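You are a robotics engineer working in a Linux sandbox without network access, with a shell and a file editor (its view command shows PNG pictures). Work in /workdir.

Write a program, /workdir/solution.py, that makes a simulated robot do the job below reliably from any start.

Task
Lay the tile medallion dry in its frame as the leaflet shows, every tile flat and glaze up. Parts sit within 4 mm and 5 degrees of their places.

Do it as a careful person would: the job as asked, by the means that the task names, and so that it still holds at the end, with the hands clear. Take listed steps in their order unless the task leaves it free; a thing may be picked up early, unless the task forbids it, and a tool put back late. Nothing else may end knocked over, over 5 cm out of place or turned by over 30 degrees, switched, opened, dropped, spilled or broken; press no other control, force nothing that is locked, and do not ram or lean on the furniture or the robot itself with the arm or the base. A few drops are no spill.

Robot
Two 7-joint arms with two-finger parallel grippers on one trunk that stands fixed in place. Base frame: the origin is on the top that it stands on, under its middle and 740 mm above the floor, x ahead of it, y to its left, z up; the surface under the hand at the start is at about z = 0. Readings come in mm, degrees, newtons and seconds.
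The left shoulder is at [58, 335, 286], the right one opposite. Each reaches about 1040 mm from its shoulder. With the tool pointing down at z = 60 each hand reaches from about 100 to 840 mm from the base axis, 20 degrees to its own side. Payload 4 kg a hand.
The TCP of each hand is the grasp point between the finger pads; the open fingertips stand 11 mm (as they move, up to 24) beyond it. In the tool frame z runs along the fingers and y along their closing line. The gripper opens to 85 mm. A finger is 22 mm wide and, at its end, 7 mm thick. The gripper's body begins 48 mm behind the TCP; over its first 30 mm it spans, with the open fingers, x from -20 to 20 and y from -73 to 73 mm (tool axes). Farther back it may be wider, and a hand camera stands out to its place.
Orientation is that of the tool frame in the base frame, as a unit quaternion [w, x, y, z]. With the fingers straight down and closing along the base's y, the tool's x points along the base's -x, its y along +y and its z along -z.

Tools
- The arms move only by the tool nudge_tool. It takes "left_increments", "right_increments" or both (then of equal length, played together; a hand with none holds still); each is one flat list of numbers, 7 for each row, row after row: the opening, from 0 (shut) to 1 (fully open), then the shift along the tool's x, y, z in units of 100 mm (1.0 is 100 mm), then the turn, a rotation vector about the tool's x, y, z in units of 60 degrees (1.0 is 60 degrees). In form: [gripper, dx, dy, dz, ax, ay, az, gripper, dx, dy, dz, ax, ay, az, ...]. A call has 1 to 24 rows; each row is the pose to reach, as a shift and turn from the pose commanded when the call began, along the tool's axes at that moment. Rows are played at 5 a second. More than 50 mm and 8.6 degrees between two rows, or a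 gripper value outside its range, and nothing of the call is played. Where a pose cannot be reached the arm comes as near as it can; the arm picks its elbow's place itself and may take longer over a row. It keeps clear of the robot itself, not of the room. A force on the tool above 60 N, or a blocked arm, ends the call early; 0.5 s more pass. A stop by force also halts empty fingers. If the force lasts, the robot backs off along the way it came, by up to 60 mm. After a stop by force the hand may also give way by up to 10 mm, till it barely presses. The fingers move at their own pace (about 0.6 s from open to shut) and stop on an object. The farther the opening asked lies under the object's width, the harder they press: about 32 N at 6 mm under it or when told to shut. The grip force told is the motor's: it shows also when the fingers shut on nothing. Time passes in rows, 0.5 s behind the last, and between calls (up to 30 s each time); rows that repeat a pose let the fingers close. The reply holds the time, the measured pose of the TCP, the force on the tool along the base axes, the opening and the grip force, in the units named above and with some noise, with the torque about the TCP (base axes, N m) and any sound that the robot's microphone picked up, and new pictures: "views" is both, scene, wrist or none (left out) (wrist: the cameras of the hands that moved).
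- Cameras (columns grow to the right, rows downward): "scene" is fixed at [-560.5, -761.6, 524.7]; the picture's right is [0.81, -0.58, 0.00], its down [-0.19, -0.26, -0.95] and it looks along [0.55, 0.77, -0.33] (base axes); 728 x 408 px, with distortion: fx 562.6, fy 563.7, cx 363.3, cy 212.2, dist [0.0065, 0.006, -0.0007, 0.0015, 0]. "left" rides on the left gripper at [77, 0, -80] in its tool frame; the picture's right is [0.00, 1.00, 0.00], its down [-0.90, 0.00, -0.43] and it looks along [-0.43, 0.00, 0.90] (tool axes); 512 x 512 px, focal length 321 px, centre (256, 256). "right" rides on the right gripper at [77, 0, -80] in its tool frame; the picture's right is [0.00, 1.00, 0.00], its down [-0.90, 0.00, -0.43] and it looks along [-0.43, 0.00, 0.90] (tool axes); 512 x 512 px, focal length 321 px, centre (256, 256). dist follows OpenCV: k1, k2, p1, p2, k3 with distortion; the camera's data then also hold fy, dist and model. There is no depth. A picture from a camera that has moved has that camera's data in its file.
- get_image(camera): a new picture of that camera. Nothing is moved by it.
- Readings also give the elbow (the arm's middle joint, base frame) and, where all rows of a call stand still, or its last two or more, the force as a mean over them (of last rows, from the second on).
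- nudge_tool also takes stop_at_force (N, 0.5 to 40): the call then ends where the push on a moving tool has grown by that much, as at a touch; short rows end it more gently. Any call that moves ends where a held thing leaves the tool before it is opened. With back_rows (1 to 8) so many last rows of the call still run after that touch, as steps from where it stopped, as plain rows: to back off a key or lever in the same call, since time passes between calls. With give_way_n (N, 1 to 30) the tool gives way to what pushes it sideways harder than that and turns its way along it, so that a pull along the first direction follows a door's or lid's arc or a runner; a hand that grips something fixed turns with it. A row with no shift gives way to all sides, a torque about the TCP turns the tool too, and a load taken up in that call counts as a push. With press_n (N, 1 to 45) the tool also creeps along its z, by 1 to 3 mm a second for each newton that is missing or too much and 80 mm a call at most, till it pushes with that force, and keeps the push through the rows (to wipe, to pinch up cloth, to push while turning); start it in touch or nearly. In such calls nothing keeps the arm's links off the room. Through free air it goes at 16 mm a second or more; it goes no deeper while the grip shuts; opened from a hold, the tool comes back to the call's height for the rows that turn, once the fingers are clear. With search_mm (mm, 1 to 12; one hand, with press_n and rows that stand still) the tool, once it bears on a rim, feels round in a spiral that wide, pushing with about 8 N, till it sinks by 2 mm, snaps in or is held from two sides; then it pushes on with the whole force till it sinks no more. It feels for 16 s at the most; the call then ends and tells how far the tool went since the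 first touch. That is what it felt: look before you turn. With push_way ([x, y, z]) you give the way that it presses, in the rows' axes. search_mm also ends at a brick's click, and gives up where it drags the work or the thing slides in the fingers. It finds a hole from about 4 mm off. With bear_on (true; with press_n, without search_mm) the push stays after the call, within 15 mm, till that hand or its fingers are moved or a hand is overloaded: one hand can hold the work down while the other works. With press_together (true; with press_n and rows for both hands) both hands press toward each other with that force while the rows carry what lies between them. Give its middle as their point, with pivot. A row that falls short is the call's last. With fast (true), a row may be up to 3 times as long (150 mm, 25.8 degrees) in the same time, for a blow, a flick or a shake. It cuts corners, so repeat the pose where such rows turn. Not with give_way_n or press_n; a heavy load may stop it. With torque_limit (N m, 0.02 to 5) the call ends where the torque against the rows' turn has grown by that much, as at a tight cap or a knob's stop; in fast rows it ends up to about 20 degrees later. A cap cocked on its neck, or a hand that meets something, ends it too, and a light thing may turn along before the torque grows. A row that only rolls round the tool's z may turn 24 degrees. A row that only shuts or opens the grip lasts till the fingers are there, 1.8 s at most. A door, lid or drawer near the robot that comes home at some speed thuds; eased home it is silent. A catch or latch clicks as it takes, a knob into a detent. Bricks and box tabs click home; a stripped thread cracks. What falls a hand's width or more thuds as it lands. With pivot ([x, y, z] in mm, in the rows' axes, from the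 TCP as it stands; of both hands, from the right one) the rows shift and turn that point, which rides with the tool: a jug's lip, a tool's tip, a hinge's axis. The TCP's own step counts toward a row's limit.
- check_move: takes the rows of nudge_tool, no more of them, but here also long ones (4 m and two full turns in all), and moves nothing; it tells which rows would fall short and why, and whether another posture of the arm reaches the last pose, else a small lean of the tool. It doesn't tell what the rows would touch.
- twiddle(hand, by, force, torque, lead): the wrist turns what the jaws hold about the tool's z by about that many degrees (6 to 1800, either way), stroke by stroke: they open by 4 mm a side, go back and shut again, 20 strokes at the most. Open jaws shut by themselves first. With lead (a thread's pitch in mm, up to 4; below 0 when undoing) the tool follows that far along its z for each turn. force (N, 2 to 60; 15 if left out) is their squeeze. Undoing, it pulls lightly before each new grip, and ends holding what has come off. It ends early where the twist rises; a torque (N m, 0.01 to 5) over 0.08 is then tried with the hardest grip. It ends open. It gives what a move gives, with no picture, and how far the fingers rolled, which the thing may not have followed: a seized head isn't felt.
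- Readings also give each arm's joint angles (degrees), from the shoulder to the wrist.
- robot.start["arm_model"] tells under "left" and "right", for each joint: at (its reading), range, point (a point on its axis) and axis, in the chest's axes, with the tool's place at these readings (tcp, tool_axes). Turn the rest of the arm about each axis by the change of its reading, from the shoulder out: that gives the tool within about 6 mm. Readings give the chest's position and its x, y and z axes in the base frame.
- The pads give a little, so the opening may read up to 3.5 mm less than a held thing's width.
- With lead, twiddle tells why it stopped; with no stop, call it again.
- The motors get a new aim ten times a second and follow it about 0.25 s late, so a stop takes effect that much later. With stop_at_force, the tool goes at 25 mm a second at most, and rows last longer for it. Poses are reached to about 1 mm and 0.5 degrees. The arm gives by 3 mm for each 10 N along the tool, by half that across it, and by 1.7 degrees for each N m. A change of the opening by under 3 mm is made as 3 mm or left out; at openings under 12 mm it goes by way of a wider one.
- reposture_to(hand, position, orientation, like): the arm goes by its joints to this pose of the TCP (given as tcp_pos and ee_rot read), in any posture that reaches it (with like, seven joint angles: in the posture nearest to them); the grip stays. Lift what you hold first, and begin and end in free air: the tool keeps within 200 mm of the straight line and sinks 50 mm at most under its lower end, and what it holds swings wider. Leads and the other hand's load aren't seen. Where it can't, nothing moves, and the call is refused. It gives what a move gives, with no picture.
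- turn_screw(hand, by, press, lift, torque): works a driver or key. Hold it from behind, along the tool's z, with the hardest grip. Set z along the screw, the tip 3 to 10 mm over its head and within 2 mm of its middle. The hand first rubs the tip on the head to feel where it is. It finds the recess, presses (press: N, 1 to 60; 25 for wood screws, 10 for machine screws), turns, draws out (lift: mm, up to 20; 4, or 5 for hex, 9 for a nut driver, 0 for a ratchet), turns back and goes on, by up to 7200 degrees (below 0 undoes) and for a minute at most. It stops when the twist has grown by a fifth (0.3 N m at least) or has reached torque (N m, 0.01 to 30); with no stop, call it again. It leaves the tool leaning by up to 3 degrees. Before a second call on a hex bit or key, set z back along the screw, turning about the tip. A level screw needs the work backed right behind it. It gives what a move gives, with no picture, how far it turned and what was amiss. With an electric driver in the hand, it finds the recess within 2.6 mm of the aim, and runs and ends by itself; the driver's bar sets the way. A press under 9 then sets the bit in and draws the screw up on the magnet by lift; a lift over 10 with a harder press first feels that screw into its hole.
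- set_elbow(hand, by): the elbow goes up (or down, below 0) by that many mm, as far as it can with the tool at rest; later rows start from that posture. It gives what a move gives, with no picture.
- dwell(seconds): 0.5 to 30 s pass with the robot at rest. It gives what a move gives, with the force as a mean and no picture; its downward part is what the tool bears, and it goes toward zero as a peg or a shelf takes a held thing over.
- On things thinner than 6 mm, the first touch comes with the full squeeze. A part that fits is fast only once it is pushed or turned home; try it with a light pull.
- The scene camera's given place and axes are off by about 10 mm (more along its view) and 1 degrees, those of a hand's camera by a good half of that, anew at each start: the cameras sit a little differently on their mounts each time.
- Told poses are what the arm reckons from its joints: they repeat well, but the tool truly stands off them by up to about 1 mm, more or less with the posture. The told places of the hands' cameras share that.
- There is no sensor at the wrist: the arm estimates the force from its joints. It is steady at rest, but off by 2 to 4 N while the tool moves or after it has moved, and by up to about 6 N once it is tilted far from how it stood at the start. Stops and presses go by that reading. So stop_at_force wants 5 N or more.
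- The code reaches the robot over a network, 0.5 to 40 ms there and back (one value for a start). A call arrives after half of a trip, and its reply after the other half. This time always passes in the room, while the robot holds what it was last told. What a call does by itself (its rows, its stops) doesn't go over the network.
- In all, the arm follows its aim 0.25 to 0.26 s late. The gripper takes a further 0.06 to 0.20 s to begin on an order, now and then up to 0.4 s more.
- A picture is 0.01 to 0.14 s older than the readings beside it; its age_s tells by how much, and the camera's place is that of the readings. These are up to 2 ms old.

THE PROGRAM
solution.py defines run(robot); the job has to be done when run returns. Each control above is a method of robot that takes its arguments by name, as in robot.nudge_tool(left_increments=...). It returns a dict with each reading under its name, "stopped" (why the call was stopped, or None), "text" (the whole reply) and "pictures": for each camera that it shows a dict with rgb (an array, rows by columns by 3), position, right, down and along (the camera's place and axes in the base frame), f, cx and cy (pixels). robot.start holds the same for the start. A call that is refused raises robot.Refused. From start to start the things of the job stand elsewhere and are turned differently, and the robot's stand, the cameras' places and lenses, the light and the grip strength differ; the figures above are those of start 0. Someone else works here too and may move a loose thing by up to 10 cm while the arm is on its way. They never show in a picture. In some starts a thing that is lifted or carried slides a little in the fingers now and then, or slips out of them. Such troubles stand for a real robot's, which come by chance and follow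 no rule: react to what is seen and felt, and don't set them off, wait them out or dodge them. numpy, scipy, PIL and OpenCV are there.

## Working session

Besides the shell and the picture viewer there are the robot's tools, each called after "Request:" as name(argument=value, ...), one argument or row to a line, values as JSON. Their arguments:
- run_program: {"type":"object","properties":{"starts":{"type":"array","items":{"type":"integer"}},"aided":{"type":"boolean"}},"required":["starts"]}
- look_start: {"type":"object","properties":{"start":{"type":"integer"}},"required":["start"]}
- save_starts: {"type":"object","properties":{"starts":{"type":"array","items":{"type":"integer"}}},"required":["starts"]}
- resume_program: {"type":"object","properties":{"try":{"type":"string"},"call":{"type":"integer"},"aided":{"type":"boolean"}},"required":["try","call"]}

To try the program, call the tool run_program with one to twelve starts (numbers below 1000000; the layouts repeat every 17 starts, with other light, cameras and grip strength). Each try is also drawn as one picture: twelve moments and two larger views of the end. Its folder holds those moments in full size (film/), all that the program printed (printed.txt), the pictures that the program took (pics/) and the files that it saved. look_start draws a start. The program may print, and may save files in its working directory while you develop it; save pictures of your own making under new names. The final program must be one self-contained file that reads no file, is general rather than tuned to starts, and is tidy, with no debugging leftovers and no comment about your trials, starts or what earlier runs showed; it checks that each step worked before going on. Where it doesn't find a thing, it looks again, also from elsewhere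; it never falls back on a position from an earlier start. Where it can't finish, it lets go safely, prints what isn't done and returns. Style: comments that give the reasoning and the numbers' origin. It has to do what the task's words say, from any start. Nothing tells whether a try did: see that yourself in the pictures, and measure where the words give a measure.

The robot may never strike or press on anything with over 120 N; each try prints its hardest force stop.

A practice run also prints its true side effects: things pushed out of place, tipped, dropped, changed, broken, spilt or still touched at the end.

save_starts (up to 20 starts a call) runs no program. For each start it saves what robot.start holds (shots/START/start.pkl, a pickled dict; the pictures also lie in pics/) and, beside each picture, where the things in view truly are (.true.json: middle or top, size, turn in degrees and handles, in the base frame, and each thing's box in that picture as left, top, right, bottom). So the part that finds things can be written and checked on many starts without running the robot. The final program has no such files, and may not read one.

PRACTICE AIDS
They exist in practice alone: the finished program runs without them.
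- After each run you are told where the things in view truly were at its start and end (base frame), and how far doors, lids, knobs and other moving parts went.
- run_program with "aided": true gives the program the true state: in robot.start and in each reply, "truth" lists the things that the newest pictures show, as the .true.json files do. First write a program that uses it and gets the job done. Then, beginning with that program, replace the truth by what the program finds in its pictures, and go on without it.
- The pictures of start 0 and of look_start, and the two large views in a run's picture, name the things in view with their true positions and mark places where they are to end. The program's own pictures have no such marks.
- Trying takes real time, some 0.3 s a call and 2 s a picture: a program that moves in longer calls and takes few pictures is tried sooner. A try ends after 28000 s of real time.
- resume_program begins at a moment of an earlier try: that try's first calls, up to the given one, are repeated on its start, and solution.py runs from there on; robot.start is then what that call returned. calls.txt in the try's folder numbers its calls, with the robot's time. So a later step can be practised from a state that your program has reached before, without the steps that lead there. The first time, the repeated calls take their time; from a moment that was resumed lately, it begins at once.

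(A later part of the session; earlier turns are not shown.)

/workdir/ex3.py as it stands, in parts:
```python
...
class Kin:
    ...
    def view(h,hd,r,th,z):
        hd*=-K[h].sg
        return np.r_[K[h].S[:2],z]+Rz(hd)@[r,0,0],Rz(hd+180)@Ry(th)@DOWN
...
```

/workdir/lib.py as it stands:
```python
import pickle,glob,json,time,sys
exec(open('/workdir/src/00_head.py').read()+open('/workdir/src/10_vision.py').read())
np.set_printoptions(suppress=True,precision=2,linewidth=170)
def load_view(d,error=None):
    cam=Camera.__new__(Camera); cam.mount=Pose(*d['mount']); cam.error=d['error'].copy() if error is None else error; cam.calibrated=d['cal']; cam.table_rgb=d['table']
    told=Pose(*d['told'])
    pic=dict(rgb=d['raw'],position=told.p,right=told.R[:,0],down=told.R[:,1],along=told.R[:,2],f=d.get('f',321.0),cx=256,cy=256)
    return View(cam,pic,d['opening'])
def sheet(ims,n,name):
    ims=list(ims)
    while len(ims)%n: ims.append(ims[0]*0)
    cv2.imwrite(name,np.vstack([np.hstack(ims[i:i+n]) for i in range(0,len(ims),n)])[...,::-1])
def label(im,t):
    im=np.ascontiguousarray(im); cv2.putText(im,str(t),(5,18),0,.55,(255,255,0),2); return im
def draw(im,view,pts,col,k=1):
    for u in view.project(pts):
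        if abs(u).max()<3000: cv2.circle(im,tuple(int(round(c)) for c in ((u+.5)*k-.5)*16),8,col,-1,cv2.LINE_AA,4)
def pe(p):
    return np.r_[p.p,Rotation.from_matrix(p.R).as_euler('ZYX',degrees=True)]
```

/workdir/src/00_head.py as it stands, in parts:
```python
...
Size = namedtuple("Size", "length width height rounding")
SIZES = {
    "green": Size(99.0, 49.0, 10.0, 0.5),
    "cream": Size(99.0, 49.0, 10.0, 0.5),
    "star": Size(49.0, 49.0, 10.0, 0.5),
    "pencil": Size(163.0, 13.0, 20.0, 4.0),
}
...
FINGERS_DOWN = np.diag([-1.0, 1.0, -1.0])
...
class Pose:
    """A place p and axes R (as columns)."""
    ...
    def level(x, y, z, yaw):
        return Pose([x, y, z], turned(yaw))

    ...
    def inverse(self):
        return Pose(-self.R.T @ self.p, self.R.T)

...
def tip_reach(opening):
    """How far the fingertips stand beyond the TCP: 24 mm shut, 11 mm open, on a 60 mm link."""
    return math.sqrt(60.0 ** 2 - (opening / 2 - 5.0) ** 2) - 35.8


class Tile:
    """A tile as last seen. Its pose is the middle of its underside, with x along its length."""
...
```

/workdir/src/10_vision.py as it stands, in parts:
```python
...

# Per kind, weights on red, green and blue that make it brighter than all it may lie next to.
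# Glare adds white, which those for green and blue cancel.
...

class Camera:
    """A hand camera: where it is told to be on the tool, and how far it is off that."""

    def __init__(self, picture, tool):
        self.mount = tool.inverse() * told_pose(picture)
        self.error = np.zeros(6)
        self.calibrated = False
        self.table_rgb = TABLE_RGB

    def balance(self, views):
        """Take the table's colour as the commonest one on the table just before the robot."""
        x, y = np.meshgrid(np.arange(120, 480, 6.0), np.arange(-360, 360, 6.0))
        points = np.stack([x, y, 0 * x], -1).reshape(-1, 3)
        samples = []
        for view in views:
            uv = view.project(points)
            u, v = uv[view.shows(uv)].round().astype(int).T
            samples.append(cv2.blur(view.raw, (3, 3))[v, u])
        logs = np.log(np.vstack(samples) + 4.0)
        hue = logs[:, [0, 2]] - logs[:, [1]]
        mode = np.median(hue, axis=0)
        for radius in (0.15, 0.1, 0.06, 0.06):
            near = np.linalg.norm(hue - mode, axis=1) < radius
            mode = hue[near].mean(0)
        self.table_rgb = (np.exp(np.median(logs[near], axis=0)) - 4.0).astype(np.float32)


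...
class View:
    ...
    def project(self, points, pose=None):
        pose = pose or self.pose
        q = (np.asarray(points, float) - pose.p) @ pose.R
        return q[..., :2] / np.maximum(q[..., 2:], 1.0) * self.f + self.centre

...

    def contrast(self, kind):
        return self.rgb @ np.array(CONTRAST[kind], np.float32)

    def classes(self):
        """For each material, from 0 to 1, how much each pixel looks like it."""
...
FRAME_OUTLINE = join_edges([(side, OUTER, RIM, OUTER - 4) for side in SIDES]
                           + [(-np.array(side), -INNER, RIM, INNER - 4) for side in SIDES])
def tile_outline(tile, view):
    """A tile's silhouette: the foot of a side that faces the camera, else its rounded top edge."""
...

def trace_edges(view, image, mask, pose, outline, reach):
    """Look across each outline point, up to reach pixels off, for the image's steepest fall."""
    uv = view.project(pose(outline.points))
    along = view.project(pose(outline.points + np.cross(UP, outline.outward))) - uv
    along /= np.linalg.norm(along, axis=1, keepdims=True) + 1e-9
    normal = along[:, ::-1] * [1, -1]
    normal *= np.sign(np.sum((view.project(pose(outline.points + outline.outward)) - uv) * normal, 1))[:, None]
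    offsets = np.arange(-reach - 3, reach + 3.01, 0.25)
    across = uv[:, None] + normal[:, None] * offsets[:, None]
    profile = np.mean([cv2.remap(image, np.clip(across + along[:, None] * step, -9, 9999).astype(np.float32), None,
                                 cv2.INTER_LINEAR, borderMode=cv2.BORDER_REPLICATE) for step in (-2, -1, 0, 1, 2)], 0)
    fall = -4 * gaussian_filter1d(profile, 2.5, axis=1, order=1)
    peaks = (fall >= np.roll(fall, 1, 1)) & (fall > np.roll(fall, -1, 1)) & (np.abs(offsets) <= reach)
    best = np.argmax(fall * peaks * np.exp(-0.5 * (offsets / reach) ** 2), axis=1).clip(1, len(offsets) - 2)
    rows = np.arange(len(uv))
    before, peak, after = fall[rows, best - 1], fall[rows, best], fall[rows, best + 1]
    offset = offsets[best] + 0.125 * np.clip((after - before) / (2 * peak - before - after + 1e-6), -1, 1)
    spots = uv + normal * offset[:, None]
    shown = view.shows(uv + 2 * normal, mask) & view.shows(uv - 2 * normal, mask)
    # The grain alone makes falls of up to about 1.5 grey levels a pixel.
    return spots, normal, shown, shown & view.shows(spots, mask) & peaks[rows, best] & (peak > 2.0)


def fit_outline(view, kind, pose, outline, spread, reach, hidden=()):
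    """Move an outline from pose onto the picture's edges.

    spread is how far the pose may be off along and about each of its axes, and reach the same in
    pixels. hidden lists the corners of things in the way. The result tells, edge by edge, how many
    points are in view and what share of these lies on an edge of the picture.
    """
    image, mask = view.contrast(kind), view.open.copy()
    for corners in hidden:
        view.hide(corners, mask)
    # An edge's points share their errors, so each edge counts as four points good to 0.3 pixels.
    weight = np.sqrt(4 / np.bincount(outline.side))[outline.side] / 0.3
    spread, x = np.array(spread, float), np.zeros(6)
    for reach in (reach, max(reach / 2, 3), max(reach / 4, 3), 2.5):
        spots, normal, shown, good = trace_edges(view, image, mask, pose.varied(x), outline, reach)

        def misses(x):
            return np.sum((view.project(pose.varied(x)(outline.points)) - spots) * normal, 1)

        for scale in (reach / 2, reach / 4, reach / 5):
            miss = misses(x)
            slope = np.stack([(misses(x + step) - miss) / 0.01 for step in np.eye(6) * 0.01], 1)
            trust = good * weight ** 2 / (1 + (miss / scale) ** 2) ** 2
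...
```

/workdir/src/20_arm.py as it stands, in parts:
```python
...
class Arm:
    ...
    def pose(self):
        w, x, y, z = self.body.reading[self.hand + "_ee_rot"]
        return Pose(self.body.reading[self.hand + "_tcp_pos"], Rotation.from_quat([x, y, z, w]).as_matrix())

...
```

View /workdir/v/a.png

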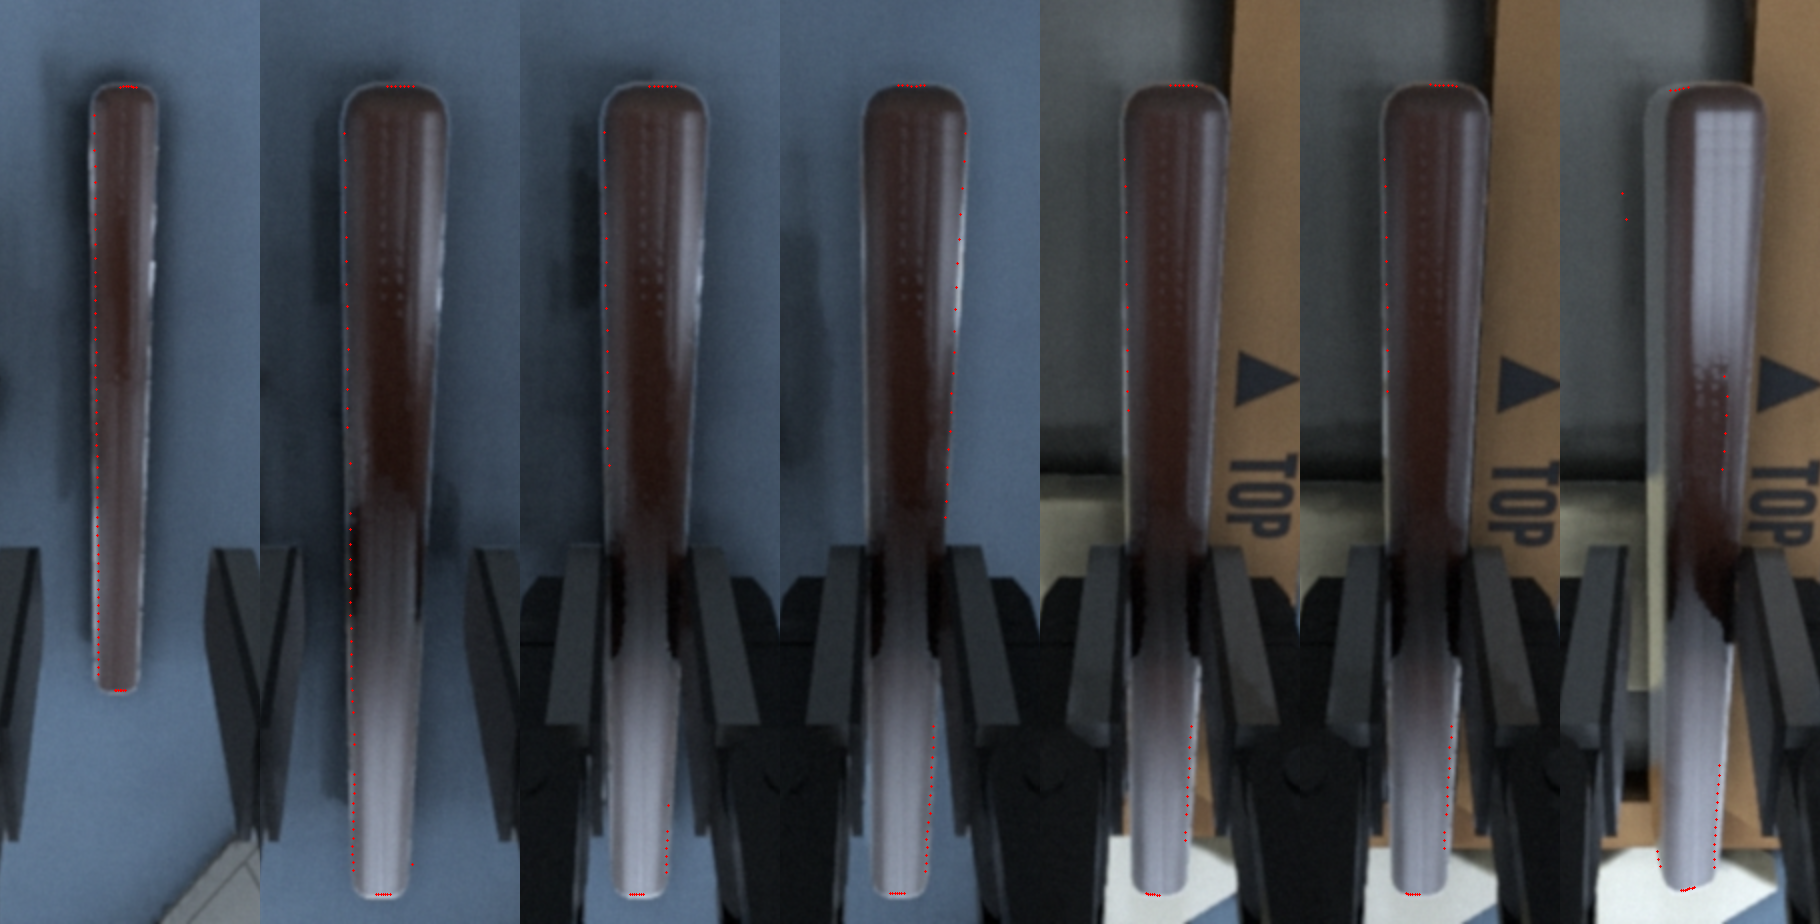

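```bash
cd /workdir; python3 - <<'E'
s=open('src/10_vision.py').read()
old=s[s.index('# Per kind, weights on red'):s.index('class Camera')]
new='''# Per kind, weights on red, green and blue that make it brighter than what it may lie next to.
# Glare adds white, which weights that sum to 0 cancel. Brown needs a second set against wood.
CONTRAST = {
    "green": [(-0.7, 1.2, -0.5)],
    "cream": [(0.2, 1.0, -0.4)],
    "star": [(-0.5, -0.4, 0.9)],
    "pencil": [(1.0, -0.8, -0.2), (-0.2, -0.5, 0.7)],
    "wood": [(1.0, 0.0, -0.4)],
}


'''
s=s.replace(old,new)
s=s.replace('''    def contrast(self, kind):
        return self.rgb @ np.array(CONTRAST[kind], np.float32)

''','')
s=s.replace('def trace_edges(view, image, mask, pose, outline, reach):\n    """Look across each outline point, up to reach pixels off, for the image\'s steepest fall."""',
 'def trace_edges(view, kind, mask, pose, outline, reach):\n    """Look across each outline point, up to reach pixels off, for the steepest fall in contrast."""')
s=s.replace("cv2.remap(image, np.clip(across","cv2.remap(view.rgb, np.clip(across")
s=s.replace("fall = -4 * gaussian_filter1d(profile, 2.5, axis=1, order=1)","fall = np.max(-4 * gaussian_filter1d(profile @ np.array(CONTRAST[kind]).T, 2.5, axis=1, order=1), axis=2)")
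s=s.replace("image, mask = view.contrast(kind), view.open.copy()","mask = view.open.copy()")
s=s.replace("trace_edges(view, image, mask, pose.varied","trace_edges(view, kind, mask, pose.varied")
open('src/10_vision.py','w').write(s)
E
cat > t3.py <<'E'
exec(open('lib.py').read())
D=pickle.load(open('runs/008_start17/views.pkl','rb'))
err=np.array([-3,-7.25,13.34,-.44,.33,.06]); fr=Pose.level(309.3,259.33,0,-90.69)
# frame dims: signed misses per edge in mm at fixed height
for d in D[5:]:
    v=load_view(d,err)
    if not any(k in d['tag'] for k in('cal','hover','low','dragged')): continue
    g=fit_outline(v,'wood',fr,FRAME_OUTLINE,(1.5,1.5,.01,.2,.2,.6),8)
    o=FRAME_OUTLINE; sp,n,sh,good=trace_edges(v,'wood',v.open,g.pose,o,4)
    a=v.project(g.pose(o.points)); b=v.project(g.pose(o.points+o.outward)); m=np.sum((sp-a)*n,1)/np.sum((b-a)*n,1)
    print(f"{d['tag']:14s}",pe(fr.inverse()*g.pose),np.array([np.median(m[good&(o.side==k)]) if (good&(o.side==k)).sum()>8 else np.nan for k in range(8)]))
ims=[]
for d in D[10:]:
    v=load_view(d,err); tag=d['tag']; kind='pencil'
    if kind not in tag: continue
    SIZES['pencil']=Size(162,11.8,19.7,4)
    if 'look' in tag or 'around' in tag: P=Pose.level(457,373,0,-67)
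    else: P=v.tool*Pose([0,0,tip_reach(13)+11],FINGERS_DOWN)
    t=Tile(kind,P); o=tile_outline(t,v)
    f=fit_outline(v,kind,P,o,(5,5,.3,.1,1,3),12)
    sp,n,sh,good=trace_edges(v,kind,v.open,f.pose,o,4)
    a=v.project(f.pose(o.points)); b=v.project(f.pose(o.points+o.outward)); m=np.sum((sp-a)*n,1)/np.sum((b-a)*n,1)
    print(f'{tag:16s} {pe(P.inverse()*f.pose)} {f.support}',np.array([np.median(m[good&(o.side==k)]) for k in range(4)]))
    im=cv2.resize(d['raw'],None,fx=2,fy=2); 
    for u in sp[good]: cv2.circle(im,tuple(int(c) for c in (u+.5)*2),1,(255,0,0),-1)
    ims.append(im[100:,430:630])
sheet(ims,7,'v/a.png')
E
python3 t3.py
```

```text
cal            [ 0.07  0.14 -0.    0.05 -0.12 -0.03] [-0.1  -0.   -0.18  0.01 -0.03 -0.05  0.1   0.13]
cal            [ 0.11 -0.31  0.   -0.01  0.05 -0.  ] [-0.02  0.03  0.3   0.12 -0.15 -0.15 -0.03 -0.09]
cal            [-0.14  0.13  0.   -0.02 -0.01 -0.03] [-0.09 -0.06 -0.04  0.06 -0.08 -0.13 -0.13 -0.01]
cal            [-0.26 -0.14 -0.   -0.01 -0.03 -0.06] [-0.13 -0.14 -0.28 -0.11  0.13 -0.   -0.03  0.16]
cal            [ 0.17  0.2   0.    0.   -0.01 -0.04] [-0.02  0.05  0.01  0.06 -0.   -0.14  0.75 -0.21]
cream hover    [-0.24  0.95 -0.   -0.26  0.02 -0.16] [-0.55 -0.3    nan   nan -0.03 -0.34   nan  0.02]
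cream low      [-0.17  0.93 -0.   -0.28  0.02 -0.18] [  nan -0.35   nan   nan -0.02 -0.26   nan   nan]
dragged        [-0.09  0.9   0.   -0.21  0.17 -0.08] [-0.29 -0.38 -0.76   nan -0.25 -0.21 -0.22   nan]
dragged        [-0.24  1.03  0.   -0.21  0.24 -0.18] [-0.27 -0.37   nan -0.31 -0.22 -0.13 -0.12 -0.34]
dragged        [-0.13  0.75  0.    0.04  0.19 -0.08] [-0.11 -0.01   nan -0.35 -0.43 -0.58 -0.26 -0.29]
pencil hover   [ 0.41 -0.06 -0.    0.1   0.03 -0.  ] [  nan  0.01   nan   nan   nan -0.04  0.     nan]
pencil low     [ 0.29 -0.23  0.    0.1   0.02  0.03] [  nan  0.02   nan   nan   nan -1.12  0.     nan]
pencil look      [ 1.39 -0.36  0.08 -0.16 -0.93  0.  ] [1.   0.96 1.   0.58] [0.01 0.01 0.01 0.46]
pencil around    [ 1.07 -0.32  0.09 -0.11 -0.88  0.  ] [1.   0.86 0.71 0.32] [0.01 0.07 0.02 1.11]
pencil held      [ 1.09  0.36  0.01 -0.04 -0.25  0.  ] [1.   0.7  1.   0.65] [0.01 0.06 0.   0.08]
pencil lifted    [ 1.47  0.07  0.02  0.24 -0.05 -0.  ] [1.   0.49 1.   0.6 ] [ 0.02  0.18 -0.01  0.21]
pencil hover     [ 0.96  0.94 -0.01 -0.32  0.2  -0.  ] [1.   0.97 1.   0.  ] [ 0.   -0.01 -0.    0.94]
pencil low       [ 0.86  1.08 -0.01 -0.33  0.22 -0.  ] [1.   0.97 1.   0.  ] [-0.01  0.01  0.   -0.02]
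pencil released  [ 0.73  2.53 -0.04 -0.62  0.93 -0.01] [1.   0.49 1.   0.46] [ 0.07  0.37 -0.01  0.18]
```

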